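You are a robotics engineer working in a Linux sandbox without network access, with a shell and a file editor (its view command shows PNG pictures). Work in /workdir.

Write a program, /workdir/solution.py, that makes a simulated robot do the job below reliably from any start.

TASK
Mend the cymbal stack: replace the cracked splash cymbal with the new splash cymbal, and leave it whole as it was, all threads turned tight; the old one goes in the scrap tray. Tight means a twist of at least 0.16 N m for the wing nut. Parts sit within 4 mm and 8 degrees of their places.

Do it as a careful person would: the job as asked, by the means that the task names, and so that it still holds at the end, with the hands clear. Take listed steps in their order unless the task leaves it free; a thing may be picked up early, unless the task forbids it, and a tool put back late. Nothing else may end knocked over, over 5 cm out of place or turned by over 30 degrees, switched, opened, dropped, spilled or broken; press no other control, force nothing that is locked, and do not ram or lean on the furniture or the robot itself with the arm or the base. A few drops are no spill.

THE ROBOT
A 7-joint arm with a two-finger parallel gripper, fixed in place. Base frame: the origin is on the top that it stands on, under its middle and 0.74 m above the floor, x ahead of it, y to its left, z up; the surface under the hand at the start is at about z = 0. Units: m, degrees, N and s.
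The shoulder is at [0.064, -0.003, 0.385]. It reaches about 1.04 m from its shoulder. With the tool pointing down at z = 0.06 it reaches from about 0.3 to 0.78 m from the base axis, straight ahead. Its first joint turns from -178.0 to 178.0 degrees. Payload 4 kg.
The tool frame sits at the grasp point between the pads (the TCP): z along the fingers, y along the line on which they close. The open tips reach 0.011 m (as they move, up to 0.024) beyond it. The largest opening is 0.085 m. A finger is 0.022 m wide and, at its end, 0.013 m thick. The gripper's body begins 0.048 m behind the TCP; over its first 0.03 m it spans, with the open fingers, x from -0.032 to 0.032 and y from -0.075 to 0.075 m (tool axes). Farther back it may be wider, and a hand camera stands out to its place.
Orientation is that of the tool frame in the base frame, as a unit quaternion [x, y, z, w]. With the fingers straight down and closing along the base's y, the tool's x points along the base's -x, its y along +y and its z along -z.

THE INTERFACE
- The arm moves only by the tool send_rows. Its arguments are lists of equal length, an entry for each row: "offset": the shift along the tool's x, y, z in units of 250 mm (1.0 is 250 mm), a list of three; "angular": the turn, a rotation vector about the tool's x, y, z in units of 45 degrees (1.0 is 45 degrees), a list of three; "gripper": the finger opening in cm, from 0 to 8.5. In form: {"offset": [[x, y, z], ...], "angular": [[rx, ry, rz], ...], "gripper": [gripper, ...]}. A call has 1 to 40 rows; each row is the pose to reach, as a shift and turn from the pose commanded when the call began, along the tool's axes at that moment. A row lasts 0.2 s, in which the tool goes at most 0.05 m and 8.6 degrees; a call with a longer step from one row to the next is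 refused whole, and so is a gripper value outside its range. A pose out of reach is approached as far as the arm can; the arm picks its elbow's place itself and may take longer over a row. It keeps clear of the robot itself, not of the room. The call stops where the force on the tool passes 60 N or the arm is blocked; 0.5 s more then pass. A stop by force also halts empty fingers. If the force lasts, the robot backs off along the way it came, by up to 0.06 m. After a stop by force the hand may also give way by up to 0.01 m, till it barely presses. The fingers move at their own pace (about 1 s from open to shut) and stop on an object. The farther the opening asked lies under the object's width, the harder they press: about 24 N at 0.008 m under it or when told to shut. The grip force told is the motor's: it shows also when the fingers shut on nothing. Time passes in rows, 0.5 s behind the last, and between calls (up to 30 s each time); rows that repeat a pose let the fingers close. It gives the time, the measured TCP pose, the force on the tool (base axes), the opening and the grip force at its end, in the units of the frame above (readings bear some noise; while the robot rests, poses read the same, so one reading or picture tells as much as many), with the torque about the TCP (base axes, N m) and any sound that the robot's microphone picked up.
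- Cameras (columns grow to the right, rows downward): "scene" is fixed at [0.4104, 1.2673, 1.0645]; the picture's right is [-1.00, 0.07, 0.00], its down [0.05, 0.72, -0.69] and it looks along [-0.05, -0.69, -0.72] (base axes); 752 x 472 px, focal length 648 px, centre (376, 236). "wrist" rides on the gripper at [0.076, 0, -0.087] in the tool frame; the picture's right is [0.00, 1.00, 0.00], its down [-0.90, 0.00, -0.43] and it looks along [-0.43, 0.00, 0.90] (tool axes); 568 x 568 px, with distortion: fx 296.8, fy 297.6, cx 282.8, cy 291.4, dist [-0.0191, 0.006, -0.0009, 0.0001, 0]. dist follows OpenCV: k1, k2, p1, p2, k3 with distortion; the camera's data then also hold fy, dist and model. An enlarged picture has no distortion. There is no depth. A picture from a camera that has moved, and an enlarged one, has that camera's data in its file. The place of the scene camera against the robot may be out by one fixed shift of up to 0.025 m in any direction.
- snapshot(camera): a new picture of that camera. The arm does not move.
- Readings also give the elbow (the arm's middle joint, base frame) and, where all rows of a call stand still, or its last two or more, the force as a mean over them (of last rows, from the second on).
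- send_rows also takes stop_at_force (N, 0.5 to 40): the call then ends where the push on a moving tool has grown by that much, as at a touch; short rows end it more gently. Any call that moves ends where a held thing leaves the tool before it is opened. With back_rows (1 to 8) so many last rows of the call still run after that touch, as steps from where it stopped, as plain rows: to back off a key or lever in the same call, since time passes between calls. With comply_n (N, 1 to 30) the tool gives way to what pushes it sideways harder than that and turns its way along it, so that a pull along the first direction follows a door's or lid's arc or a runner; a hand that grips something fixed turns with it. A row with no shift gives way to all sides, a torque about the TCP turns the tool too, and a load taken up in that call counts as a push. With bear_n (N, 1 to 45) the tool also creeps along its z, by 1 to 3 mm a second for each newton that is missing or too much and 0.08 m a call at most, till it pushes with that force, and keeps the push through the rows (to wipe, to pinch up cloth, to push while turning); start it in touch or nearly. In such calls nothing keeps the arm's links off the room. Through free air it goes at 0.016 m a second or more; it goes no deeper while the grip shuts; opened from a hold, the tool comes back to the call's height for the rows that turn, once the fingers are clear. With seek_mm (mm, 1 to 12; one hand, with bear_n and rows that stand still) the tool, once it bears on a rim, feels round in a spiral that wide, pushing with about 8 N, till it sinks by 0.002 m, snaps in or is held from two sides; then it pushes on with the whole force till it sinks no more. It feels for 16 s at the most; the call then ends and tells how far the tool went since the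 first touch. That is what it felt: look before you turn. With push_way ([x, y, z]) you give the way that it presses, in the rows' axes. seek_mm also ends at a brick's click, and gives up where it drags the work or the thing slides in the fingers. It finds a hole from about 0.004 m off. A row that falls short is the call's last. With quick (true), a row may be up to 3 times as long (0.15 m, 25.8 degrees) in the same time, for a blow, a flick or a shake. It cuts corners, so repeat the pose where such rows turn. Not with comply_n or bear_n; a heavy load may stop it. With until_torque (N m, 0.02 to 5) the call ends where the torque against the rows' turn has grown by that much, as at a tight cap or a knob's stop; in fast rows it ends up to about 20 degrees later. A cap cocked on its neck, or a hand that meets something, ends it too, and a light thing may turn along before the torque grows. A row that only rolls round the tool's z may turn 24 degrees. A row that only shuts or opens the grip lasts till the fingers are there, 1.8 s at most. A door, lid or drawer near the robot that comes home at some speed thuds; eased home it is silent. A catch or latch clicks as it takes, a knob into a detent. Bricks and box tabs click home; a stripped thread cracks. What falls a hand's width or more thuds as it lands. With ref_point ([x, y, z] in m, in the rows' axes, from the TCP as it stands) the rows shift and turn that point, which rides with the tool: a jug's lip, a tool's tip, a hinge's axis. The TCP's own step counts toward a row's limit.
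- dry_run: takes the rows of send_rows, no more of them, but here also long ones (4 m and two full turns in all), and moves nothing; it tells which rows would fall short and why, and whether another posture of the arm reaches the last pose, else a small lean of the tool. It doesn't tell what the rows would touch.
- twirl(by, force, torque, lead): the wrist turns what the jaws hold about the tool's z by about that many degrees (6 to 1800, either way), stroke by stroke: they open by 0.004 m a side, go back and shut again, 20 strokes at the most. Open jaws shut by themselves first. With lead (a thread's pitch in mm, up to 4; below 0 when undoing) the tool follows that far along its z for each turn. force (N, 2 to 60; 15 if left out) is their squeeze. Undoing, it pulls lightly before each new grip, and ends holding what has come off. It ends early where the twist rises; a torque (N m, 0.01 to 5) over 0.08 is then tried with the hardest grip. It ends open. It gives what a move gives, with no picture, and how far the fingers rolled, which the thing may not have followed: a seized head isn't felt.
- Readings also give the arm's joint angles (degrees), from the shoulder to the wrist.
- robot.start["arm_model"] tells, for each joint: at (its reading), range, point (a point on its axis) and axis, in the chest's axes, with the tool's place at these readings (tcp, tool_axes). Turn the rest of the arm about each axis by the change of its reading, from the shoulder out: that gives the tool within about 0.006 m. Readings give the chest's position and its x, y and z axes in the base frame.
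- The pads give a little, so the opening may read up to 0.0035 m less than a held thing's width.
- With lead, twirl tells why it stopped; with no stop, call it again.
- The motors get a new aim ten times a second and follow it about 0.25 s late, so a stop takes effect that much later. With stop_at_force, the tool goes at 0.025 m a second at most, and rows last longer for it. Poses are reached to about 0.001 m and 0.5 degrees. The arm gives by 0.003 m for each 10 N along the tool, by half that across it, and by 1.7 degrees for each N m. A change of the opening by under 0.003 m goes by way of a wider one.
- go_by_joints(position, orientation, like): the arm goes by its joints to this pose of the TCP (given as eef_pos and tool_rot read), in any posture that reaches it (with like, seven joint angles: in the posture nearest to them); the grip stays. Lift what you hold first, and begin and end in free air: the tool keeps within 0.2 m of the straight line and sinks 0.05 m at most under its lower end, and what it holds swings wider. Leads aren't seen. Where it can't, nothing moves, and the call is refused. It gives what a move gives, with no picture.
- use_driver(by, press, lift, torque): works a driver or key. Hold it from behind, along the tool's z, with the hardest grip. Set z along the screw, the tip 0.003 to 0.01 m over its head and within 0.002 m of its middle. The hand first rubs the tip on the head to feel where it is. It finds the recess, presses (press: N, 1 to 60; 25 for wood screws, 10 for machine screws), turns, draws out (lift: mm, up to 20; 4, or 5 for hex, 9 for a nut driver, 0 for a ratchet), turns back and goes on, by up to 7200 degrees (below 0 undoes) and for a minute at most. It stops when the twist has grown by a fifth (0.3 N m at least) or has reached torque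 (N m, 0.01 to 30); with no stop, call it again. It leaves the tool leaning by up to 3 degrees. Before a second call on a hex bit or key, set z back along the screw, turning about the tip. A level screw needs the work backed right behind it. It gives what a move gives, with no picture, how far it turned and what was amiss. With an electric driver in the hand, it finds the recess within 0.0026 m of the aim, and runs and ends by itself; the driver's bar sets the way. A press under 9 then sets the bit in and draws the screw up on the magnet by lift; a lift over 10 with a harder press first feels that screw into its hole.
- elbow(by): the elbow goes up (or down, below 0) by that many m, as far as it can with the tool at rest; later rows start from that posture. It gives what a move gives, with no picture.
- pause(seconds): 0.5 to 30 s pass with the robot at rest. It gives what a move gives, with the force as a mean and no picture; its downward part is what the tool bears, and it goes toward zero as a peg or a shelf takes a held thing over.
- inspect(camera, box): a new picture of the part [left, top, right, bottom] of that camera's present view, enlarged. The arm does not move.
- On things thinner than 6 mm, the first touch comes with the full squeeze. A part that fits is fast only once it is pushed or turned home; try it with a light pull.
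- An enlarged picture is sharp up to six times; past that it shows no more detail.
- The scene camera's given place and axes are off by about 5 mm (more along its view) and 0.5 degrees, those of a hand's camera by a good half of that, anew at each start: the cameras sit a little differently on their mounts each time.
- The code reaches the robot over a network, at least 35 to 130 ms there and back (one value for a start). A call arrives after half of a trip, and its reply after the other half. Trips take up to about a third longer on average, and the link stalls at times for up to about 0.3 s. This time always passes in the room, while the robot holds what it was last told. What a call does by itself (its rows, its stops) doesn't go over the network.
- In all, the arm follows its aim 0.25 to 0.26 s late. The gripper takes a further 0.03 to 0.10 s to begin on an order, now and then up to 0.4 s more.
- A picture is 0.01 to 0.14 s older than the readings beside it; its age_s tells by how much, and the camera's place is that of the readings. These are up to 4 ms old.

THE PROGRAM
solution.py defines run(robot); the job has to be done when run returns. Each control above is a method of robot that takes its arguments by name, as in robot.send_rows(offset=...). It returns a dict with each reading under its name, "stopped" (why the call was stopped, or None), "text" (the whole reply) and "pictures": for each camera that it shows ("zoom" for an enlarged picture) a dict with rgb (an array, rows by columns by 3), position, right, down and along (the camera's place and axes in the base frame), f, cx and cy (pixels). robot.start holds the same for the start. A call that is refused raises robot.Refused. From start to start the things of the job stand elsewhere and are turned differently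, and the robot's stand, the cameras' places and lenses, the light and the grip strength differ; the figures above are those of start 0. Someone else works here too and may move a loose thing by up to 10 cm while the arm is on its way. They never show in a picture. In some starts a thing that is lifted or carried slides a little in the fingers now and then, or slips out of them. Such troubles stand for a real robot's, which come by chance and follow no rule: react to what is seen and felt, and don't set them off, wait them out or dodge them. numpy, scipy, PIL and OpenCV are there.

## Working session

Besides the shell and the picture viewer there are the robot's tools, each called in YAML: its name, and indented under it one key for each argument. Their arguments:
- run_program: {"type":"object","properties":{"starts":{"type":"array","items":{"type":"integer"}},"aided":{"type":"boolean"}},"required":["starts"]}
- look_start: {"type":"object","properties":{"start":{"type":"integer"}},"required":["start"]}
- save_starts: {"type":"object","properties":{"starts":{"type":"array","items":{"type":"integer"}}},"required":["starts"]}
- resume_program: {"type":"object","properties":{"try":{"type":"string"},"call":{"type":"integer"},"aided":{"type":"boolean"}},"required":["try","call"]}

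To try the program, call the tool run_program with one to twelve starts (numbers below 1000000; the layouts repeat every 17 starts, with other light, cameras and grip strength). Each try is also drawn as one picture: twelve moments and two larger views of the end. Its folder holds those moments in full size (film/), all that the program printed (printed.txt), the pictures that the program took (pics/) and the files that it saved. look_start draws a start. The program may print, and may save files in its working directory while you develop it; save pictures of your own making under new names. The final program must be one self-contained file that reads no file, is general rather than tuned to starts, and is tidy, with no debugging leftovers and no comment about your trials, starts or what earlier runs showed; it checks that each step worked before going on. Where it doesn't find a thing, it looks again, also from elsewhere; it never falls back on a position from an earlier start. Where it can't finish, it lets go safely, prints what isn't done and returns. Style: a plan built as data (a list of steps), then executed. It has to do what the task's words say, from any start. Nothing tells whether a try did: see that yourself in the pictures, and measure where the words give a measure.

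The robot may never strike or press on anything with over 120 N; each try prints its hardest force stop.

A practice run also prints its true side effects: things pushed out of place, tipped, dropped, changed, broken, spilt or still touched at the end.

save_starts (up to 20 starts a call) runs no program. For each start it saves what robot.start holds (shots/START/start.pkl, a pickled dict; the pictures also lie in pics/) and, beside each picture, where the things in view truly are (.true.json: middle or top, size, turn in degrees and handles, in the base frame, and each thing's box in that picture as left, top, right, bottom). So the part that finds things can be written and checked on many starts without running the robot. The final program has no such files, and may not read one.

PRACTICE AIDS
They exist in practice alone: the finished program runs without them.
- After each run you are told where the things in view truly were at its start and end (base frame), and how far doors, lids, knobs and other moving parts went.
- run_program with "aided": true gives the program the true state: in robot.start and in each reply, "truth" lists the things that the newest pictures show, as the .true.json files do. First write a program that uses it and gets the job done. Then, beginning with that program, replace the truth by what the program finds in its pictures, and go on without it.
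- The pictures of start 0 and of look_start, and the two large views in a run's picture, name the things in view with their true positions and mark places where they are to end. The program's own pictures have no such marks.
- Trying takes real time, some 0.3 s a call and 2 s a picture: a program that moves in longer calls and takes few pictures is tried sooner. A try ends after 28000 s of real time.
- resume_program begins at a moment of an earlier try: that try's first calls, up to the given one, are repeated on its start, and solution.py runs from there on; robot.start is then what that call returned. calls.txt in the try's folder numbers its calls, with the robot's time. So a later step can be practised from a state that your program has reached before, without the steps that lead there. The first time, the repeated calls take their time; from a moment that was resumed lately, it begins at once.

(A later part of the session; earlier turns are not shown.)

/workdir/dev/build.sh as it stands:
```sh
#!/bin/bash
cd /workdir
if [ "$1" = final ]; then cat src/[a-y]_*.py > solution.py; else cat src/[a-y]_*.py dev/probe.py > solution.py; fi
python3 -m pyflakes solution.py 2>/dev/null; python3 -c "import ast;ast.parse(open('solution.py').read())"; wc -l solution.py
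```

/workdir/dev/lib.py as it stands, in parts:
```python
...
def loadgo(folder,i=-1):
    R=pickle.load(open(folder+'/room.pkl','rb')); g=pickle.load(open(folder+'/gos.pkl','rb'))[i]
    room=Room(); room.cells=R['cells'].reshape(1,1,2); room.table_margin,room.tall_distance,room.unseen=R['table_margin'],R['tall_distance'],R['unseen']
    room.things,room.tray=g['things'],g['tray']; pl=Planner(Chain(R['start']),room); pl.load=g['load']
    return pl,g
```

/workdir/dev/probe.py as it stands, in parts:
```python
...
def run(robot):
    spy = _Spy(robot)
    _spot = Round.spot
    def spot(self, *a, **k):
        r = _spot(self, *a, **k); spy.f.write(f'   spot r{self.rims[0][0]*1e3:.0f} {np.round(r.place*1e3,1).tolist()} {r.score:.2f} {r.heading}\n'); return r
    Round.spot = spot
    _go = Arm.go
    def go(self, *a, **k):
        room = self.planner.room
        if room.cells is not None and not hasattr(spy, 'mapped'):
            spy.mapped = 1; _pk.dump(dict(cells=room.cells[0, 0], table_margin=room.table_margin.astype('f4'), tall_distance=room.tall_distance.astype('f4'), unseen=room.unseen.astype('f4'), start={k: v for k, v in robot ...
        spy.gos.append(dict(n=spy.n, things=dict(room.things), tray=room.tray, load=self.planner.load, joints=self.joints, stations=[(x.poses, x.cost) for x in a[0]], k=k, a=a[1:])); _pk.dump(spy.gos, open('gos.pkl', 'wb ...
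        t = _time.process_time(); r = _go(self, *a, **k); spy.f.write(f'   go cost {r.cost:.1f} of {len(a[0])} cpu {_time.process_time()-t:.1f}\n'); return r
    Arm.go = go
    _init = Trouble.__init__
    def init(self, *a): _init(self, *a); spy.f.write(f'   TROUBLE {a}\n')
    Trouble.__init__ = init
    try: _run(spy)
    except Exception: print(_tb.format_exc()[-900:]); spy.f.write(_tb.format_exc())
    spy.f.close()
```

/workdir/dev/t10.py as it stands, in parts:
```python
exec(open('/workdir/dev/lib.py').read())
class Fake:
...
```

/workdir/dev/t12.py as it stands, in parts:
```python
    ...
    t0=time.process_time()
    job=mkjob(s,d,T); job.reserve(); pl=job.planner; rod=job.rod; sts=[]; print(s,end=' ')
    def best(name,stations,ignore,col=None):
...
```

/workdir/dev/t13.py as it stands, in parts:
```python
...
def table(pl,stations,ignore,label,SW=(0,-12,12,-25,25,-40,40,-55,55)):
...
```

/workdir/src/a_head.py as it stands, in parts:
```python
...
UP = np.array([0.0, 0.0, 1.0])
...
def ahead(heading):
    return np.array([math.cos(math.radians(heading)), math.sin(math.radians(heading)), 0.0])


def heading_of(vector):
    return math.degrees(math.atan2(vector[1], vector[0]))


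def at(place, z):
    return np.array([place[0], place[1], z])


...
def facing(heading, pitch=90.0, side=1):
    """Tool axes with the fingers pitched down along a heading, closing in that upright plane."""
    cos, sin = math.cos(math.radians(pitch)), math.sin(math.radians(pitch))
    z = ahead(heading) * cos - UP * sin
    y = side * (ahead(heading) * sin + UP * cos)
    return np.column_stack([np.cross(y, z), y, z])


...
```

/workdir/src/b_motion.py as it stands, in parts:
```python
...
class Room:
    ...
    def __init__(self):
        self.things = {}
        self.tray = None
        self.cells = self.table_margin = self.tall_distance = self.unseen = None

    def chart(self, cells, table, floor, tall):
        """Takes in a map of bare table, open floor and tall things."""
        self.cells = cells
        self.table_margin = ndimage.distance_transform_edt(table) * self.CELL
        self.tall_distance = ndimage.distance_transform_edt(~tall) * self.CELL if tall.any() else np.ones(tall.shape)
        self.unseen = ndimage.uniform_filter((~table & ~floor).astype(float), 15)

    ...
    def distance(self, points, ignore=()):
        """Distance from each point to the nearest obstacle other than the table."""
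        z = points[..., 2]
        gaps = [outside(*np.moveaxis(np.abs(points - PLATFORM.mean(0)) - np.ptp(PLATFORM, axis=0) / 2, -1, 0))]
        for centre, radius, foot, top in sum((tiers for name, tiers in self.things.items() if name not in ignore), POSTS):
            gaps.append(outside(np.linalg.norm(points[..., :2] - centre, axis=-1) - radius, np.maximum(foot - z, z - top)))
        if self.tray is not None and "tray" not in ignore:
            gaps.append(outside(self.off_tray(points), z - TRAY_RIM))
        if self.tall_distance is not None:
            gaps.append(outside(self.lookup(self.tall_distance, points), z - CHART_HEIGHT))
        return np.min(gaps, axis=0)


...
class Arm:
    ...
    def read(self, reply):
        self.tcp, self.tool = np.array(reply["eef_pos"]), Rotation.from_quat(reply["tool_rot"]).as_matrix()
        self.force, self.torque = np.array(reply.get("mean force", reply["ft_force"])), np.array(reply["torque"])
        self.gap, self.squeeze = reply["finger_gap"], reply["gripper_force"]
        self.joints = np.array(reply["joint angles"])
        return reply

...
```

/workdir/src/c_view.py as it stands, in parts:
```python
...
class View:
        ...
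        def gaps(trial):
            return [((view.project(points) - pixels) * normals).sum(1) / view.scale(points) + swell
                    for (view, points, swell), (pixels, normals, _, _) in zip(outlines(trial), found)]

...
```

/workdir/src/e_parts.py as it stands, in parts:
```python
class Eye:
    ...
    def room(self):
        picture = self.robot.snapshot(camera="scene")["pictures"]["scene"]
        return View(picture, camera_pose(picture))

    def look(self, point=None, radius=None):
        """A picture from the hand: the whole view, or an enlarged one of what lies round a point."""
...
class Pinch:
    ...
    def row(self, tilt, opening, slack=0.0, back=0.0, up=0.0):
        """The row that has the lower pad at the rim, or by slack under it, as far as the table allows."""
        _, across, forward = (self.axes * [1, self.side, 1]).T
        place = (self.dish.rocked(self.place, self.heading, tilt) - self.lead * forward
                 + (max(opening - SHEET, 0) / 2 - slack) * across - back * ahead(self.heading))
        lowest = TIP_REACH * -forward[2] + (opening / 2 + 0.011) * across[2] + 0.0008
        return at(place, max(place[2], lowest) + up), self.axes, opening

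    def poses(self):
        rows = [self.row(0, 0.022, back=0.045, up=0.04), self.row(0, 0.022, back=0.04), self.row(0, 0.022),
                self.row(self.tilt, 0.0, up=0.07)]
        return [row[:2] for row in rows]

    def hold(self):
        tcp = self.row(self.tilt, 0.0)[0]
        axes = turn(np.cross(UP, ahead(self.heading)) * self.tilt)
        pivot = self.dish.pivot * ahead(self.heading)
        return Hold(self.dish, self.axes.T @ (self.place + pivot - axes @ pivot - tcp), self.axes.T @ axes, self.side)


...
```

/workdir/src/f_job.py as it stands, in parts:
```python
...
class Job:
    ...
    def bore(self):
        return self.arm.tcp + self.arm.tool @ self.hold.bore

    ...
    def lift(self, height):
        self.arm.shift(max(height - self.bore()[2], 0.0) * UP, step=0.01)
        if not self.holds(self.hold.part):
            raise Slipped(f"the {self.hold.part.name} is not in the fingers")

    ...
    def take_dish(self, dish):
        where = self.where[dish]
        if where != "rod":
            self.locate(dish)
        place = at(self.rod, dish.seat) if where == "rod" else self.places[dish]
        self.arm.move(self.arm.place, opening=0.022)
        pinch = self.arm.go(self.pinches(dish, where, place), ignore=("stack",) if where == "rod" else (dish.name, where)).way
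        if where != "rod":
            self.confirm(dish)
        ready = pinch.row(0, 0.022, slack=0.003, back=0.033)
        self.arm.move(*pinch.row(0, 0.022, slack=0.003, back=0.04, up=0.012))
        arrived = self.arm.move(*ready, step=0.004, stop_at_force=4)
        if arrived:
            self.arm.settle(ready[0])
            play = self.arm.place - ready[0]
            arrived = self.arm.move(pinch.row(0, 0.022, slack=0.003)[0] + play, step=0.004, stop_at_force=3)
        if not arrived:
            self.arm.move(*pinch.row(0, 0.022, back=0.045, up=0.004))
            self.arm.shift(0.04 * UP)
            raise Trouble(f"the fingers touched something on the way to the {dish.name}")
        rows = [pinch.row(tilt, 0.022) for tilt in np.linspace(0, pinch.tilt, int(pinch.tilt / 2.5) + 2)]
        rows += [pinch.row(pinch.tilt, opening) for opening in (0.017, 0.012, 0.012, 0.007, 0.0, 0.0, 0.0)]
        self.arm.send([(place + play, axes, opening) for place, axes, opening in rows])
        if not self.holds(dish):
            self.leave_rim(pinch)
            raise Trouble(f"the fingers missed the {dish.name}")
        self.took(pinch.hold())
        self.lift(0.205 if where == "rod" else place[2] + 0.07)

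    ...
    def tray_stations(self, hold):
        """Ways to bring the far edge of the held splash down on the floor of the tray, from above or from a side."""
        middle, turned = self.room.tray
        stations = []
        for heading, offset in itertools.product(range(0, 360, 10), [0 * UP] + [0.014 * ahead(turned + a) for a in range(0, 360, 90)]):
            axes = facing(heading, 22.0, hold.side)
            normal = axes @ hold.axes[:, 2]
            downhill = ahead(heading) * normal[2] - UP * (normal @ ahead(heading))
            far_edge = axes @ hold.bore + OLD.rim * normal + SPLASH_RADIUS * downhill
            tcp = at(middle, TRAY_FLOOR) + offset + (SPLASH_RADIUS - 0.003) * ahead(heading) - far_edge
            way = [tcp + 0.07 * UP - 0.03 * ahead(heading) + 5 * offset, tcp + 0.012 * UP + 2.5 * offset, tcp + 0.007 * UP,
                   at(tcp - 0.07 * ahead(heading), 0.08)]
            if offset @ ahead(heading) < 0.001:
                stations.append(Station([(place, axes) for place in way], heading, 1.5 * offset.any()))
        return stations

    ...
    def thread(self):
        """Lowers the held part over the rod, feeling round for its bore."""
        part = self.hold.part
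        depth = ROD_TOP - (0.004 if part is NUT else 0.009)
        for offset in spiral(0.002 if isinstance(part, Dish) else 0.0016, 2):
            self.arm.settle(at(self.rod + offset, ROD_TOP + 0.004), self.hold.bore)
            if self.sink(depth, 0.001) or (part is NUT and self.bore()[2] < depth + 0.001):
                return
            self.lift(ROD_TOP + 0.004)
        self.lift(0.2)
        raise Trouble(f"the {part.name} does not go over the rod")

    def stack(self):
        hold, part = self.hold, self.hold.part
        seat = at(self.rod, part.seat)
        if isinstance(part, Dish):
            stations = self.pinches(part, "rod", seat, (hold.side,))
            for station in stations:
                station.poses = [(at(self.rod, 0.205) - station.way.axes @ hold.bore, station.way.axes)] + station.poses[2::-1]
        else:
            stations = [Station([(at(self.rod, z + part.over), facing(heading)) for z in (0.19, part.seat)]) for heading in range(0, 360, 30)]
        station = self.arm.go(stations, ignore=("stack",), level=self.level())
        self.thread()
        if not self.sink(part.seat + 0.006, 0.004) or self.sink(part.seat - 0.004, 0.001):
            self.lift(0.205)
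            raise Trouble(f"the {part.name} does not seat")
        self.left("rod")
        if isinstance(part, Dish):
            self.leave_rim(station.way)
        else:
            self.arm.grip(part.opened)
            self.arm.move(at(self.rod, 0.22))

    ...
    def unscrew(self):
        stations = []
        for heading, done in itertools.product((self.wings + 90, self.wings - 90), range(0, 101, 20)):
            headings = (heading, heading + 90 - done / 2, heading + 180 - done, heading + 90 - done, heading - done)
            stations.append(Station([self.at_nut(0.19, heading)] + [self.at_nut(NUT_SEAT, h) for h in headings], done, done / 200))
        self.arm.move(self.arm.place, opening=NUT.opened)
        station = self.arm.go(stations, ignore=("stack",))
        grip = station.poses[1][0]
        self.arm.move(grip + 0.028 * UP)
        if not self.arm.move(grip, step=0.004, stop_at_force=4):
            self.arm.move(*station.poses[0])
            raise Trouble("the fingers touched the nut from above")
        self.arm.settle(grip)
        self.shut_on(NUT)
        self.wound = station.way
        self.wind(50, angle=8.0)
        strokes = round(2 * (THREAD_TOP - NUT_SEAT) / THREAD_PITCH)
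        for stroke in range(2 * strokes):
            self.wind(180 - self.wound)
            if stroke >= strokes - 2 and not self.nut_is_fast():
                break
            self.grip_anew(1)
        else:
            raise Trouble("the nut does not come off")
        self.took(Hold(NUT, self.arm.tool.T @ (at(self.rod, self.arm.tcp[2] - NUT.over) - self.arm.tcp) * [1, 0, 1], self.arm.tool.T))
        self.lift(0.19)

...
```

```bash
cd /workdir && python3 - <<'E'
p='src/b_motion.py'; s=open(p).read()
s=s.replace('''        self.tray = None
        self.cells''','''        self.tray = self.wall = None
        self.cells''')
s=s.replace('''        """Takes in a map of bare table, open floor and tall things."""
        self.cells = cells
''','''        """Takes in a map of bare table, open floor and tall things; behind those a wall is taken to run along the table."""
        self.cells = cells
        if tall.any():
            spots = cells[table]
            normal = min((ahead(heading)[:2] for heading in range(180)), key=lambda way: np.ptp(spots @ way))
            normal *= np.sign((cells[tall].mean(0) - spots.mean(0)) @ normal)
            self.wall = normal, (spots @ normal).max()
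''')
s=s.replace('''        return np.min(gaps, axis=0)
''','''        if self.wall is not None:
            gaps.append(self.wall[1] - points[..., :2] @ self.wall[0])
        return np.min(gaps, axis=0)
''')
open(p,'w').write(s)
p='src/f_job.py'; s=open(p).read()
s=s.replace('''        for heading, offset in itertools.product(range(0, 360, 10), [0 * UP] + [0.014 * ahead(turned + a) for a in range(0, 360, 90)]):
            axes = facing(heading, 22.0, hold.side)''','''        offsets = [0 * UP] + [0.014 * ahead(turned + angle) for angle in range(0, 360, 90)]
        for heading, pitch, offset in itertools.product(range(0, 360, 10), (22.0, 17.0), offsets):
            axes = facing(heading, pitch, hold.side)''').replace("heading, 1.5 * offset.any()))","heading, 1.5 * offset.any() + (22 - pitch) / 3))")
open(p,'w').write(s)
p='dev/probe.py'; s=open(p).read()
s=s.replace("tray=room.tray,","tray=room.tray, wall=room.wall,")
open(p,'w').write(s)
p='dev/lib.py'; s=open(p).read()
s=s.replace("room.things,room.tray=g['things'],g['tray'];","room.things,room.tray,room.wall=g['things'],g['tray'],g['wall'];")
open(p,'w').write(s)
p='dev/t12.py'; s=open(p).read()
s=s.replace("sts=[]; print(s,end=' ')","sts=[]; n,o=job.room.wall; print(s,round((heading_of(n)-T['cymbal stand']['yaw']-90+180)%360-180),round(o-rod[:2]@n,2),end=' ')")
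open(p,'w').write(s)
E
python3 dev/t12.py
```

```text
0 0 0.35  nut 0.5; chime 0.4 p16s-1; park 10.4 p40s-1; felt 1.3; old 3.4 p-3s-1; tray 0.5 ; new 6.4 p21s1; put 3.7 p-3s1; rechime 0.4 p40s-1; 14s
1 0 0.35  nut 0.6; chime 0.2 p16s-1; park 6.7 p40s-1; felt 1.0; old 0.8 p-3s-1; tray 2.9 ; new 0.9 p3s-1; put 0.5 p-3s-1; rechime 0.4 p40s-1; 13s
2 -1 0.35  nut 1.1; chime 0.4 p16s-1; park 5.9 p40s-1; felt 1.4; old 3.4 p-3s-1; tray 3.1 ; new 3.2 p15s-1; put 3.4 p-3s-1; rechime 0.4 p40s-1; 11s
3 0 0.36  nut 0.5; chime 0.4 p16s-1; park 7.0 p40s-1; felt 1.2; old 3.4 p-3s-1; tray 2.9 ; new 2.2 p9s-1; put 3.4 p-3s-1; rechime 0.4 p40s-1; 15s
4 0 0.35  nut 0.8; chime 0.4 p16s-1; park 6.0 p40s-1; felt 1.2; old 4.8 p-3s1; tray 3.2 ; new 6.0 p21s-1; put 5.5 p3s-1; rechime 0.4 p40s-1; 12s
5 0 0.35  nut 0.5; chime 0.2 p16s-1; park 6.3 p40s-1; felt 1.3; old 1.4 p-3s-1; tray 2.9 ; new 1.3 p3s-1; put 1.3 p-3s-1; rechime 0.4 p40s-1; 14s
6 0 0.35  nut 0.7; chime 0.2 p16s-1; park 11.4 p40s-1; felt 1.1; old 0.8 p-3s-1; tray 0.2 ; new 0.9 p3s-1; put 0.4 p-3s-1; rechime 2.4 p40s-1; 15s
7 0 0.35  nut 0.7; chime 0.2 p16s-1; park 11.5 p40s-1; felt 1.0; old 0.8 p-3s-1; tray 0.2 ; new 0.9 p3s-1; put 0.4 p-3s-1; rechime 6.0 p40s-1; 14s
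8 -1 0.35  nut 0.9; chime 0.2 p16s-1; park 5.3 p40s-1; felt 1.2; old 0.8 p-3s-1; tray 1.4 ; new 1.2 p3s-1; put 0.5 p-3s-1; rechime 0.4 p40s-1; 13s
9 0 0.35  nut 0.7; chime 0.4 p16s-1; park 5.9 p40s-1; felt 1.7; old 4.1 p3s1; tray 3.1 ; new 5.0 p21s-1; put 4.6 p3s-1; rechime 0.4 p40s-1; 13s
10 -1 0.36  nut 1.0; chime 0.2 p16s-1; park 8.6 p40s-1; felt 1.7; old 0.8 p-3s-1; tray 8.3 ; new 1.0 p3s-1; put 0.4 p-3s-1; rechime 4.9 p40s-1; 15s
11 0 0.35  nut 0.5; chime 0.2 p16s-1; park 4.8 p40s-1; felt 1.3; old 0.8 p-3s-1; tray 1.9 ; new 0.9 p3s-1; put 0.4 p-3s-1; rechime 0.4 p40s-1; 12s
12 0 0.36  nut 0.5; chime 0.2 p16s-1; park 5.9 p40s-1; felt 1.4; old 1.4 p-3s-1; tray 2.9 ; new 2.0 p9s-1; put 1.4 p-3s-1; rechime 0.4 p40s-1; 14s
13 -1 0.36  nut 0.5; chime 0.4 p16s-1; park 6.5 p40s-1; felt 0.6; old 3.4 p-3s-1; tray 2.8 ; new 2.2 p9s-1; put 3.4 p-3s-1; rechime 0.4 p40s-1; 16s
14 0 0.35  nut 0.5; chime 0.8 p16s-1; park 5.4 p40s-1; felt 1.2; old 4.8 p3s-1; tray 2.9 ; new 2.2 p9s-1; put 4.8 p3s-1; rechime 0.4 p40s-1; 13s
15 -1 0.35  nut 1.1; chime 0.3 p16s-1; park 6.9 p40s-1; felt 1.2; old 2.3 p-3s-1; tray 2.9 ; new 2.5 p9s-1; put 2.3 p-3s-1; rechime 0.4 p40s-1; 12s
16 0 0.35  nut 0.5; chime 0.3 p16s-1; park 6.7 p40s-1; felt 1.0; old 2.3 p-3s-1; tray 2.9 ; new 1.5 p3s-1; put 2.3 p-3s-1; rechime 0.4 p40s-1; 15s
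```

```bash
cd /workdir && python3 - <<'E'
p='src/e_parts.py'; s=open(p).read()
s=s.replace("self.row(self.tilt, 0.0, up=0.07)]","self.row(self.tilt, 0.0, up=0.08)]")
open(p,'w').write(s)
p='src/f_job.py'; s=open(p).read()
s=s.replace('self.lift(0.205 if where == "rod" else place[2] + 0.07)','self.lift(place[2] + 0.08)')
s=s.replace("at(self.rod, 0.205) - station","at(self.rod, 0.19) - station").replace("self.lift(0.205)","self.lift(0.19)").replace("self.lift(0.2)","self.lift(0.19)")
open(p,'w').write(s)
p='dev/probe.py'; s=open(p).read()
s=s.replace('''    _init = Trouble''','''    def peek(name, before):
        fn = getattr(Job, name)
        def inhand(job):
            job.eye.look(); job.eye.look(job.bore(), job.hold.part.radius + 0.012)
        def wrapped(self, *a, **k):
            if before: inhand(self)
            r = fn(self, *a, **k)
            if not before: inhand(self)
            return r
        setattr(Job, name, wrapped)
    for name in ('take_dish', 'take_knob', 'unscrew'): peek(name, False)
    peek('thread', True)
    _init = Trouble''')
open(p,'w').write(s)
E
bash dev/build.sh
```

```text
1447 solution.py
```

run_program:
  starts: [17,18,19,21,23,24,25,26,27,28,30,31]
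  aided: true

```text
start 17: the program ran to its end; ended at 1311 s after 1065 calls; force stops 0; side effects: stack felt top is still touched; stack nut is still touched; picture: runs/021_start17/film.png
truly, at the start (base frame, m): cymbal stand middle [0.361, 0.389, 0.075], turned -135.0 degrees; new splash cymbal middle [0.248, 0.198, 0.074], turned -150.0 degrees; cymbal felt middle [0.361, 0.389, 0.115], turned -135.0 degrees; cup chime middle [0.361, 0.389, 0.131], turned -135.0 degrees; cymbal felt middle [0.361, 0.389, 0.129], turned -135.0 degrees; wing nut middle [0.361, 0.389, 0.147], turned -135.0 degrees; cracked splash cymbal middle [0.361, 0.389, 0.101], turned -135.0 degrees; scrap tray top [0.601, 0.491, 0.004], turned -138.0 degrees; cymbal leaflet middle [0.339, 0.0, 0.133], turned -135.0 degrees; cymbal holder middle [0.248, 0.198, 0.046], turned -150.0 degrees
truly, at the end (base frame, m): cymbal stand middle [0.361, 0.389, 0.075], turned -135.0 degrees; new splash cymbal middle [0.361, 0.389, 0.1], turned -160.0 degrees; cymbal felt middle [0.361, 0.389, 0.115], turned -115.0 degrees; cup chime middle [0.36, 0.388, 0.131], turned -35.0 degrees; cymbal felt middle [0.362, 0.389, 0.129], turned -38.0 degrees; wing nut middle [0.361, 0.389, 0.153], turned -130.0 degrees; cracked splash cymbal middle [0.587, 0.493, 0.013], turned -136.0 degrees; scrap tray top [0.6, 0.491, 0.004], turned -138.0 degrees; cymbal holder middle [0.248, 0.198, 0.046], turned -150.0 degrees; scrap tray middle [0.6, 0.491, 0.013], turned -138.0 degrees; cymbal leaflet middle [0.339, 0.0, 0.133], turned -135.0 degrees; teal t-shirt middle [0.526, 0.273, -0.185]
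put the new splash on the rod: the new splash does not seat
put the new splash on the rod: the new splash does not seat
turn the wing nut tight: the nut does not get tight
turn the wing nut tight: the nut does not get tight
turn the wing nut tight: the nut does not get tight
Not done: turn the wing nut tight; check the stack

start 18: the program ran to its end; ended at 339 s after 168 calls; force stops 0; side effects: none; picture: runs/021_start18/film.png
truly, at the start (base frame, m): cymbal stand middle [0.389, -0.36, 0.075], turned 135.0 degrees; new splash cymbal middle [0.251, -0.172, 0.074], turned 130.0 degrees; cup chime middle [0.389, -0.361, 0.131], turned 135.0 degrees; cymbal felt middle [0.389, -0.361, 0.129], turned 135.0 degrees; wing nut middle [0.389, -0.36, 0.147], turned 135.0 degrees; cracked splash cymbal middle [0.389, -0.36, 0.101], turned 135.0 degrees; scrap tray top [0.488, -0.587, 0.004], turned 135.0 degrees; cymbal holder middle [0.251, -0.172, 0.046], turned 130.0 degrees
truly, at the end (base frame, m): cymbal stand middle [0.389, -0.361, 0.075], turned 135.0 degrees; cymbal felt middle [0.389, -0.361, 0.101], turned 135.0 degrees; new splash cymbal middle [0.251, -0.172, 0.074], turned 130.0 degrees; cymbal felt middle [0.389, -0.185, 0.006], turned 45.0 degrees; cup chime middle [0.565, -0.384, 0.01], turned 164.0 degrees; cymbal felt middle [0.564, -0.386, 0.008], turned 164.0 degrees; wing nut middle [0.263, -0.56, 0.012], turned 159.0 degrees; cracked splash cymbal middle [0.499, -0.554, 0.013], turned 138.0 degrees; scrap tray top [0.496, -0.563, 0.004], turned 135.0 degrees; cymbal holder middle [0.251, -0.172, 0.046], turned 130.0 degrees; cymbal leaflet middle [0.018, -0.349, 0.133], turned 133.0 degrees
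put the new splash on the rod: the new splash is no longer where it was
put the new splash on the rod: the new splash is no longer where it was
put the new splash on the rod: the new splash is no longer where it was
Not done: put the new splash on the rod; put the middle felt back; put the chime back with the top felt; start the wing nut on its thread; turn the wing nut tight; check the stack

start 19: the program ran to its end; ended at 53 s after 33 calls; force stops 0; side effects: none; picture: runs/021_start19/film.png
truly, at the start (base frame, m): cymbal stand middle [0.361, 0.389, 0.075], turned -135.0 degrees; new splash cymbal middle [0.221, 0.231, 0.074], turned -126.0 degrees; cymbal felt middle [0.361, 0.389, 0.115], turned -135.0 degrees; cup chime middle [0.361, 0.389, 0.131], turned -135.0 degrees; cymbal felt middle [0.361, 0.389, 0.129], turned -135.0 degrees; wing nut middle [0.361, 0.389, 0.147], turned -135.0 degrees; cracked splash cymbal middle [0.361, 0.389, 0.101], turned -135.0 degrees; scrap tray top [0.633, 0.469, 0.004], turned -138.0 degrees; cymbal holder middle [0.221, 0.231, 0.046], turned -126.0 degrees
truly, at the end (base frame, m): cymbal stand middle [0.361, 0.389, 0.075], turned -135.0 degrees; new splash cymbal middle [0.221, 0.231, 0.074], turned -126.0 degrees; cymbal felt middle [0.361, 0.389, 0.115], turned -135.0 degrees; cup chime middle [0.361, 0.389, 0.131], turned -135.0 degrees; cymbal felt middle [0.361, 0.389, 0.129], turned -135.0 degrees; wing nut middle [0.361, 0.389, 0.147], turned -135.0 degrees; cracked splash cymbal middle [0.361, 0.389, 0.101], turned -135.0 degrees; scrap tray top [0.633, 0.469, 0.004], turned -138.0 degrees; cymbal holder middle [0.221, 0.231, 0.046], turned -126.0 degrees; scrap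 tray middle [0.633, 0.469, 0.013], turned -138.0 degrees; cymbal leaflet middle [0.365, 0.054, 0.133], turned -137.0 degrees
measure the stack: the pictures of the stack do not agree
measure the stack: the pictures of the stack do not agree
measure the stack: the pictures of the stack do not agree
Not done: measure the stack; keep a place free for the chime; unscrew the wing nut and set it down; take off the chime with the top felt; take off the middle felt; put the cracked splash in the scrap tray; put the new splash on the rod; put the middle felt back; put the chime back with the top felt; start the wing nut on its thread; turn the wing nut tight; check the stack

start 21: the program ran to its end; ended at 695 s after 383 calls; force stops 0; side effects: none; picture: runs/021_start21/film.png
truly, at the start (base frame, m): cymbal stand middle [0.361, 0.389, 0.075], turned -135.0 degrees; new splash cymbal middle [0.185, 0.302, 0.074], turned -139.0 degrees; cup chime middle [0.361, 0.389, 0.131], turned -135.0 degrees; cymbal felt middle [0.361, 0.389, 0.129], turned -135.0 degrees; wing nut middle [0.361, 0.389, 0.147], turned -135.0 degrees; cracked splash cymbal middle [0.361, 0.389, 0.101], turned -135.0 degrees; scrap tray top [0.631, 0.48, 0.004], turned -135.0 degrees; cymbal holder middle [0.185, 0.302, 0.046], turned -139.0 degrees
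truly, at the end (base frame, m): cymbal stand middle [0.361, 0.389, 0.075], turned -135.0 degrees; new splash cymbal middle [0.361, 0.388, 0.101], turned -115.0 degrees; cup chime middle [0.362, 0.389, 0.131], turned -131.0 degrees; cymbal felt middle [0.362, 0.389, 0.129], turned -130.0 degrees; wing nut middle [0.361, 0.389, 0.147], turned -103.0 degrees; cracked splash cymbal middle [0.629, 0.476, 0.013], turned -124.0 degrees; scrap tray top [0.63, 0.48, 0.004], turned -135.0 degrees; cymbal holder middle [0.185, 0.302, 0.046], turned -139.0 degrees; scrap tray middle [0.63, 0.48, 0.013], turned -135.0 degrees; cymbal leaflet middle [0.373, 0.043, 0.133], turned -131.0 degrees
check the stack: the stack does not look whole
check the stack: the stack does not look whole
check the stack: the stack does not look whole
Not done: check the stack

start 23: the program ran to its end; ended at 719 s after 411 calls; force stops 0; side effects: none; picture: runs/021_start23/film.png
truly, at the start (base frame, m): cymbal stand middle [0.389, -0.36, 0.075], turned 135.0 degrees; new splash cymbal middle [0.211, -0.232, 0.074], turned 107.0 degrees; cup chime middle [0.389, -0.361, 0.131], turned 135.0 degrees; cymbal felt middle [0.389, -0.361, 0.129], turned 135.0 degrees; wing nut middle [0.389, -0.36, 0.147], turned 135.0 degrees; cracked splash cymbal middle [0.389, -0.36, 0.101], turned 135.0 degrees; scrap tray top [0.488, -0.587, 0.004], turned 135.0 degrees; cymbal holder middle [0.211, -0.232, 0.046], turned 107.0 degrees
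truly, at the end (base frame, m): cymbal stand middle [0.389, -0.36, 0.075], turned 135.0 degrees; new splash cymbal middle [0.389, -0.36, 0.101], turned 134.0 degrees; cup chime middle [0.389, -0.36, 0.131], turned 152.0 degrees; cymbal felt middle [0.389, -0.359, 0.129], turned 153.0 degrees; wing nut middle [0.389, -0.36, 0.147], turned 180.0 degrees; cracked splash cymbal middle [0.485, -0.586, 0.013], turned 141.0 degrees; scrap tray top [0.488, -0.587, 0.004], turned 135.0 degrees; scrap tray middle [0.488, -0.587, 0.013], turned 135.0 degrees; cymbal holder middle [0.211, -0.232, 0.046], turned 107.0 degrees
put the chime back with the top felt: the chime does not seat
turn the wing nut tight: a pose was out of reach
check the stack: the stack does not look whole
check the stack: the stack does not look whole
check the stack: the stack does not look whole
Not done: check the stack

start 24: the program ran to its end; ended at 660 s after 363 calls; force stops 0; side effects: none; picture: runs/021_start24/film.png
truly, at the start (base frame, m): cymbal stand middle [0.354, -0.325, 0.075], turned 135.0 degrees; new splash cymbal middle [0.181, -0.215, 0.074], turned 157.0 degrees; cup chime middle [0.353, -0.325, 0.131], turned 135.0 degrees; cymbal felt middle [0.353, -0.325, 0.129], turned 135.0 degrees; wing nut middle [0.354, -0.325, 0.147], turned 135.0 degrees; cracked splash cymbal middle [0.354, -0.325, 0.101], turned 135.0 degrees; scrap tray top [0.455, -0.581, 0.004], turned 126.0 degrees; cymbal leaflet middle [-0.035, -0.302, 0.133], turned 134.0 degrees; cymbal holder middle [0.181, -0.215, 0.046], turned 157.0 degrees
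truly, at the end (base frame, m): cymbal stand middle [0.354, -0.325, 0.075], turned 135.0 degrees; new splash cymbal middle [0.354, -0.325, 0.101], turned -178.0 degrees; cup chime middle [0.353, -0.326, 0.131], turned 144.0 degrees; cymbal felt middle [0.353, -0.326, 0.129], turned 144.0 degrees; wing nut middle [0.354, -0.325, 0.147], turned -165.0 degrees; cracked splash cymbal middle [0.455, -0.577, 0.013], turned 156.0 degrees; scrap tray top [0.455, -0.581, 0.004], turned 126.0 degrees; cymbal holder middle [0.181, -0.215, 0.046], turned 157.0 degrees; scrap tray middle [0.455, -0.581, 0.013], turned 126.0 degrees; cymbal leaflet middle [-0.035, -0.302, 0.133], turned 134.0 degrees
put the new splash on the rod: the new splash is no longer where it was
check the stack: the stack does not look whole
check the stack: the stack does not look whole
check the stack: the stack does not look whole
Not done: check the stack

start 25: the program ran to its end; ended at 449 s after 232 calls; force stops 0; side effects: stack splash is still touched; picture: runs/021_start25/film.png
truly, at the start (base frame, m): cymbal stand middle [0.53, 0.02, 0.075], turned 180.0 degrees; new splash cymbal middle [0.309, 0.043, 0.074], turned -178.0 degrees; cymbal felt middle [0.53, 0.02, 0.115], turned -180.0 degrees; cup chime middle [0.53, 0.02, 0.131], turned -180.0 degrees; cymbal felt middle [0.53, 0.02, 0.129], turned 180.0 degrees; wing nut middle [0.53, 0.02, 0.147], turned 180.0 degrees; cracked splash cymbal middle [0.53, 0.02, 0.101], turned -180.0 degrees; scrap tray top [0.785, -0.118, 0.004], turned -176.0 degrees; cymbal holder middle [0.309, 0.043, 0.046], turned -178.0 degrees
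truly, at the end (base frame, m): cymbal stand middle [0.528, 0.022, 0.075], turned -178.0 degrees; cymbal felt middle [0.528, 0.021, 0.101], turned -178.0 degrees; new splash cymbal middle [0.527, 0.023, 0.183], turned -153.0 degrees; cymbal felt middle [0.627, -0.229, 0.006], turned -41.0 degrees; cup chime middle [0.701, 0.076, 0.01], turned -161.0 degrees; cymbal felt middle [0.702, 0.075, 0.008], turned -161.0 degrees; wing nut middle [0.603, -0.156, 0.012], turned -68.0 degrees; cracked splash cymbal middle [0.781, -0.118, 0.013], turned -177.0 degrees; scrap tray top [0.785, -0.118, 0.004], turned -176.0 degrees; cymbal holder middle [0.309, 0.043, 0.046], turned -178.0 degrees; cymbal leaflet middle [0.298, -0.225, 0.133], turned 180.0 degrees; scrap tray middle [0.785, -0.118, 0.013], turned -176.0 degrees
put the new splash on the rod: the new splash does not seat
put the new splash on the rod: the new splash does not seat
put the new splash on the rod: the new splash does not seat
Not done: put the new splash on the rod; put the middle felt back; put the chime back with the top felt; start the wing nut on its thread; turn the wing nut tight; check the stack

start 26: the program ran to its end; ended at 474 s after 281 calls; force stops 0; side effects: stack splash is still touched; picture: runs/021_start26/film.png
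truly, at the start (base frame, m): cymbal stand middle [0.361, 0.389, 0.075], turned -135.0 degrees; new splash cymbal middle [0.191, 0.284, 0.074], turned -157.0 degrees; cup chime middle [0.361, 0.389, 0.131], turned -135.0 degrees; cymbal felt middle [0.361, 0.389, 0.129], turned -135.0 degrees; wing nut middle [0.361, 0.389, 0.147], turned -135.0 degrees; cracked splash cymbal middle [0.361, 0.389, 0.101], turned -135.0 degrees; scrap tray top [0.636, 0.474, 0.004], turned -125.0 degrees; cymbal leaflet middle [0.359, 0.076, 0.133], turned -132.0 degrees; cymbal holder middle [0.191, 0.284, 0.046], turned -157.0 degrees
truly, at the end (base frame, m): cymbal stand middle [0.361, 0.389, 0.075], turned -135.0 degrees; cymbal felt middle [0.361, 0.389, 0.101], turned -135.0 degrees; new splash cymbal middle [0.363, 0.388, 0.183], turned -130.0 degrees; cymbal felt middle [0.511, 0.339, 0.006], turned 105.0 degrees; cup chime middle [0.434, 0.564, 0.01], turned -123.0 degrees; cymbal felt middle [0.436, 0.564, 0.008], turned -123.0 degrees; wing nut middle [0.586, 0.289, 0.012], turned -67.0 degrees; cracked splash cymbal middle [0.637, 0.473, 0.013], turned -119.0 degrees; scrap tray top [0.632, 0.475, 0.004], turned -126.0 degrees; cymbal holder middle [0.191, 0.284, 0.046], turned -157.0 degrees; cymbal leaflet middle [0.359, 0.076, 0.133], turned -132.0 degrees; scrap tray middle [0.632, 0.475, 0.013], turned -126.0 degrees
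put the new splash on the rod: the new splash does not seat
put the new splash on the rod: the new splash does not seat
put the new splash on the rod: the new splash does not seat
Not done: put the new splash on the rod; put the middle felt back; put the chime back with the top felt; start the wing nut on its thread; turn the wing nut tight; check the stack

start 27: the program ran to its end; ended at 719 s after 420 calls; force stops 0; side effects: none; picture: runs/021_start27/film.png
truly, at the start (base frame, m): cymbal stand middle [0.12, 0.47, 0.075], turned 90.0 degrees; new splash cymbal middle [0.124, 0.703, 0.074], turned 74.0 degrees; cup chime middle [0.12, 0.47, 0.131], turned 90.0 degrees; cymbal felt middle [0.12, 0.47, 0.129], turned 90.0 degrees; wing nut middle [0.12, 0.47, 0.147], turned 90.0 degrees; cracked splash cymbal middle [0.12, 0.47, 0.101], turned 90.0 degrees; scrap tray top [0.03, 0.24, 0.004], turned 90.0 degrees; scrap tray middle [0.03, 0.24, 0.013], turned 90.0 degrees; cymbal leaflet middle [-0.105, 0.768, 0.133], turned 97.0 degrees; cymbal holder middle [0.124, 0.703, 0.046], turned 74.0 degrees
truly, at the end (base frame, m): cymbal stand middle [0.123, 0.468, 0.075], turned 86.0 degrees; new splash cymbal middle [0.124, 0.468, 0.101], turned 72.0 degrees; cup chime middle [0.123, 0.467, 0.131], turned 79.0 degrees; cymbal felt middle [0.123, 0.468, 0.129], turned 72.0 degrees; wing nut middle [0.123, 0.468, 0.147], turned -126.0 degrees; cracked splash cymbal middle [0.103, 0.278, 0.024], turned 133.0 degrees; scrap tray top [0.07, 0.259, 0.004], turned 90.0 degrees; scrap tray middle [0.07, 0.259, 0.013], turned 90.0 degrees; cymbal holder middle [0.124, 0.703, 0.046], turned 74.0 degrees
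put the chime back with the top felt: the chime does not seat
check the stack: the stack does not look whole
check the stack: the stack does not look whole
check the stack: the stack does not look whole
Not done: check the stack

start 28: the program ran to its end; ended at 693 s after 367 calls; force stops 0; side effects: none; picture: runs/021_start28/film.png
truly, at the start (base frame, m): cymbal stand middle [0.318, -0.361, 0.075], turned 135.0 degrees; new splash cymbal middle [0.184, -0.219, 0.074], turned 137.0 degrees; cymbal felt middle [0.318, -0.361, 0.115], turned 135.0 degrees; cup chime middle [0.318, -0.361, 0.131], turned 135.0 degrees; cymbal felt middle [0.318, -0.361, 0.129], turned 135.0 degrees; wing nut middle [0.318, -0.361, 0.147], turned 135.0 degrees; cracked splash cymbal middle [0.318, -0.361, 0.101], turned 135.0 degrees; scrap tray top [0.41, -0.632, 0.004], turned 140.0 degrees; cymbal holder middle [0.184, -0.219, 0.046], turned 137.0 degrees
truly, at the end (base frame, m): cymbal stand middle [0.318, -0.361, 0.075], turned 135.0 degrees; new splash cymbal middle [0.319, -0.361, 0.101], turned 162.0 degrees; cymbal felt middle [0.318, -0.361, 0.115], turned -106.0 degrees; cup chime middle [0.317, -0.361, 0.131], turned 140.0 degrees; cymbal felt middle [0.318, -0.361, 0.129], turned 141.0 degrees; wing nut middle [0.318, -0.361, 0.147], turned -120.0 degrees; cracked splash cymbal middle [0.408, -0.631, 0.013], turned 141.0 degrees; scrap tray top [0.41, -0.632, 0.004], turned 140.0 degrees; cymbal holder middle [0.184, -0.219, 0.046], turned 137.0 degrees; cymbal leaflet middle [-0.012, -0.347, 0.133], turned 141.0 degrees; scrap tray middle [0.41, -0.632, 0.013], turned 140.0 degrees
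check the stack: the stack does not look whole
check the stack: the stack does not look whole
check the stack: the stack does not look whole
Not done: check the stack

start 30: the program ran to its end; ended at 340 s after 167 calls; force stops 0; side effects: none; picture: runs/021_start30/film.png
truly, at the start (base frame, m): cymbal stand middle [0.361, 0.389, 0.075], turned -135.0 degrees; new splash cymbal middle [0.223, 0.189, 0.074], turned -136.0 degrees; cup chime middle [0.361, 0.389, 0.131], turned -135.0 degrees; cymbal felt middle [0.361, 0.389, 0.129], turned -135.0 degrees; wing nut middle [0.361, 0.389, 0.147], turned -135.0 degrees; cracked splash cymbal middle [0.361, 0.389, 0.101], turned -135.0 degrees; scrap tray top [0.631, 0.503, 0.004], turned -144.0 degrees; cymbal holder middle [0.223, 0.189, 0.046], turned -136.0 degrees; cymbal leaflet middle [0.345, 0.008, 0.133], turned -132.0 degrees
truly, at the end (base frame, m): cymbal stand middle [0.36, 0.388, 0.075], turned -135.0 degrees; cymbal felt middle [0.36, 0.387, 0.101], turned -135.0 degrees; new splash cymbal middle [0.223, 0.189, 0.074], turned -136.0 degrees; cymbal felt middle [0.385, 0.565, 0.006], turned 150.0 degrees; cup chime middle [0.609, 0.244, 0.01], turned -174.0 degrees; cymbal felt middle [0.61, 0.243, 0.008], turned -174.0 degrees; wing nut middle [0.511, 0.289, 0.012], turned -113.0 degrees; cracked splash cymbal middle [0.612, 0.505, 0.013], turned -136.0 degrees; scrap tray top [0.617, 0.508, 0.004], turned -144.0 degrees; cymbal holder middle [0.223, 0.189, 0.046], turned -136.0 degrees; cymbal leaflet middle [0.345, 0.008, 0.133], turned -132.0 degrees
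put the new splash on the rod: the new splash is no longer where it was
put the new splash on the rod: the new splash is no longer where it was
put the new splash on the rod: the new splash is no longer where it was
Not done: put the new splash on the rod; put the middle felt back; put the chime back with the top felt; start the wing nut on its thread; turn the wing nut tight; check the stack

start 31: the program ran to its end; ended at 707 s after 389 calls; force stops 0; side effects: none; picture: runs/021_start31/film.png
truly, at the start (base frame, m): cymbal stand middle [0.325, 0.354, 0.075], turned -135.0 degrees; new splash cymbal middle [0.218, 0.183, 0.074], turned -136.0 degrees; cup chime middle [0.325, 0.353, 0.131], turned -135.0 degrees; cymbal felt middle [0.325, 0.353, 0.129], turned -135.0 degrees; wing nut middle [0.325, 0.354, 0.147], turned -135.0 degrees; cracked splash cymbal middle [0.325, 0.354, 0.101], turned -135.0 degrees; scrap tray top [0.604, 0.42, 0.004], turned -133.0 degrees; cymbal holder middle [0.218, 0.183, 0.046], turned -136.0 degrees; scrap tray middle [0.604, 0.42, 0.013], turned -133.0 degrees; cymbal leaflet middle [0.334, -0.004, 0.133], turned -134.0 degrees
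truly, at the end (base frame, m): cymbal stand middle [0.325, 0.354, 0.075], turned -135.0 degrees; new splash cymbal middle [0.324, 0.355, 0.101], turned -105.0 degrees; cup chime middle [0.326, 0.353, 0.131], turned -135.0 degrees; cymbal felt middle [0.324, 0.353, 0.129], turned -139.0 degrees; wing nut middle [0.325, 0.354, 0.147], turned -81.0 degrees; cracked splash cymbal middle [0.583, 0.426, 0.013], turned -147.0 degrees; scrap tray top [0.604, 0.42, 0.004], turned -133.0 degrees; cymbal holder middle [0.218, 0.183, 0.046], turned -136.0 degrees; scrap tray middle [0.604, 0.42, 0.013], turned -133.0 degrees; cymbal leaflet middle [0.334, -0.004, 0.133], turned -134.0 degrees
check the stack: the stack does not look whole
check the stack: the stack does not look whole
check the stack: the stack does not look whole
Not done: check the stack
```

```bash
cd /workdir; cat > dev/tr.sh <<'E'
#!/bin/bash
# tr.sh run from to [exclude-regex]
awk -v a=$2 -v b=$3 '{ if ($1 ~ /^[0-9]+$/) n=$1; if (n>=a && n<=b) print }' /workdir/runs/$1/trace.txt | grep -vE "${4:-zzzz}" | sed -E 's/>shift>move|>move|>go>go/ /; s/stopped in row ([0-9]+): the (force|torque).*/STOP\1/; s/ PIC([0-9]+) .*/ PIC\1/; s/, /,/g; s/  +/ /g' | cut -c1-${W:-170}
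E
chmod +x dev/tr.sh; grep -n "TROUBLE" runs/021_start25/trace.txt | head; dev/tr.sh 021_start25 160 205 "go cost|peek|inhand"
```

```text
239:   TROUBLE ('the new splash does not seat',)
252:   TROUBLE ('the new splash does not seat',)
262:   TROUBLE ('the new splash does not seat',)
160 328 wrapped>take_knob>lift [526.7,19.3,209.0] h-90 F[-1.1,-0.1,0.0] T0.01 g36.6/41 
163 330 park [526.2,19.3,260.0] h-90 F[0.1,-0.8,-0.8] T0.01 g36.6/40 q[2,30,0,95,0,55,-2] dq0 
164 338 park [627.2,-230.0,84.7] h45 F[-1.2,0.7,0.8] T-0.03 g36.6/40 q[-24,61,-3,68,3,52,155] dq3 
165 341 park>sink [627.3,-230.0,41.4] h45 F[-0.3,-0.6,0.0] T0.01 g36.6/41 
166 344 park>sink [628.4,-229.5,25.6] h45 F[-0.2,-0.1,-0.1] T-0.01 g36.6/40 STOP10
167 345 park>grip [627.7,-230.0,25.5] h45 F[-0.0,0.1,0.2] T-0.01 g52.8/0 
168 346 park [626.5,-229.4,90.2] h45 F[0.4,-0.3,-0.3] T0.0 g52.8/0 
169 347 wrapped>take_dish [626.8,-229.6,90.4] h45 F[-0.1,0.1,-0.0] T-0.04 g21.5/0 
170 351 wrapped>take_dish [627.4,-230.1,320.0] h45 F[0.1,-0.7,-0.5] T0.0 g21.5/0 q[-24,46,-5,53,4,81,155] dq2 
171 353 wrapped>take_dish [517.9,-40.2,247.6] h77 F[0.6,0.1,0.2] T-0.01 g21.5/0 q[14,54,-2,71,33,94,136] dq1 
172 356 wrapped>take_dish [486.6,130.2,319.7] h-74 F[0.6,0.3,0.3] T0.0 g21.5/0 q[54,63,2,88,61,106,117] dq3 
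173 358 wrapped>take_dish [487.3,129.7,142.9] h-71 F[-0.1,-0.2,-0.6] T0.0 g21.5/0 q[53,85,1,75,60,103,108] dq1 
174 358 wrapped>take_dish [488.1,124.6,111.4] h-70 F[-0.5,0.7,-0.3] T0.01 g21.5/0 
175 360 wrapped>take_dish [491.3,117.9,99.8] h-69 F[0.6,-0.1,0.4] T0.02 g21.5/0 
176 361 wrapped>take_dish>settle [491.2,118.2,100.0] h-69 F[-0.3,-0.1,-0.1] T0.0 g21.5/0 
177 363 wrapped>take_dish [502.5,87.8,101.1] h-69 F[-0.1,0.7,-0.3] T0.0 g21.5/0 
178 366 wrapped>take_dish [502.0,88.9,104.1] h-70 F[-0.5,-0.1,-0.2] T0.0 g2.1/36 
179 368 wrapped>take_dish>lift [502.2,88.2,182.5] h-67 F[0.3,-0.4,-1.9] T-0.05 g2.1/36 
182 371 scrap [502.7,87.9,259.8] h-67 F[-0.9,0.0,-1.7] T0.03 g2.1/36 q[50,69,2,90,63,101,110] dq0 
183 374 scrap [752.4,-38.1,151.8] h110 F[0.1,-1.1,-0.9] T-0.01 g2.1/36 q[22,76,2,57,71,75,139] dq2 
184 377 scrap [762.7,-65.9,93.8] h110 F[0.3,1.2,-1.7] T0.0 g2.1/36 
185 378 scrap [762.6,-65.6,88.7] h110 F[0.5,-0.3,-2.5] T0.03 g2.1/36 
186 380 scrap [763.0,-65.1,79.1] h110 F[0.7,-0.9,-0.6] T0.04 g2.1/36 STOP7
187 382 scrap>grip [762.1,-65.8,79.3] h110 F[-0.0,0.1,-0.4] T0.01 g16.0/0 
188 383 scrap [758.4,-54.3,67.1] h110 F[0.0,0.6,-0.3] T-0.01 g16.0/0 
189 385 scrap [751.7,-37.5,61.3] h110 F[-0.1,-0.9,-0.6] T0.01 g16.0/0 
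190 387 scrap [741.6,-9.3,62.4] h110 F[0.0,-0.5,-0.1] T0.0 g16.0/0 
191 388 scrap [730.9,18.5,150.7] h110 F[-0.3,-0.3,0.3] T-0.03 g16.0/0 
192 391 wrapped>take_dish>locate>look_down [547.3,-33.6,264.4] h84 F[0.0,0.4,0.6] T0.01 g16.0/0 q[16,39,1,88,34,69,142] dq0 
193 394 wrapped>take_dish>locate>look_down [337.6,24.0,331.5] h60 F[0.0,0.0,0.0] T0.01 g16.0/0 q[3,2,-2,120,0,58,145] dq2 
194 394 wrapped>take_dish>locate>look_down>look [337.6,24.0,331.5] h60 F[0.0,0.0,0.0] T0.01 g16.0/0 PIC15
 spot r76 [308.3,39.6,80.5] 0.94 0.0
195 395 wrapped>take_dish [337.8,23.9,331.3] h60 F[-0.1,-0.1,0.1] T-0.01 g22.2/0 
196 399 wrapped>take_dish [347.9,95.2,223.5] h78 F[1.0,0.0,0.4] T0.02 g22.2/0 q[32,44,2,96,12,82,125] dq3 
197 402 wrapped>take_dish [316.6,155.6,115.4] h85 F[-0.5,0.5,-0.7] T-0.01 g22.2/0 q[64,85,9,72,23,105,107] dq2 
198 402 wrapped>take_dish>confirm>look [316.6,155.6,115.4] h85 F[-0.5,0.5,-0.7] T-0.01 g22.2/0 PIC16
 spot r76 [307.6,34.3,80.5] 0.26 0.0
199 403 wrapped>take_dish [316.7,150.2,84.2] h83 F[0.6,0.2,-0.7] T-0.02 g22.2/0 
200 404 wrapped>take_dish [316.0,143.5,72.2] h83 F[-0.2,0.3,1.0] T-0.01 g22.2/0 
201 407 wrapped>take_dish [313.5,110.9,72.7] h85 F[0.5,-0.2,-0.3] T0.03 g22.2/0 
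202 410 wrapped>take_dish [313.4,112.1,86.0] h83 F[0.1,0.3,0.1] T0.02 g2.3/36 
203 413 wrapped>take_dish>lift [312.7,110.9,163.3] h83 F[-0.5,-0.2,-1.2] T0.03 g2.3/36 
```

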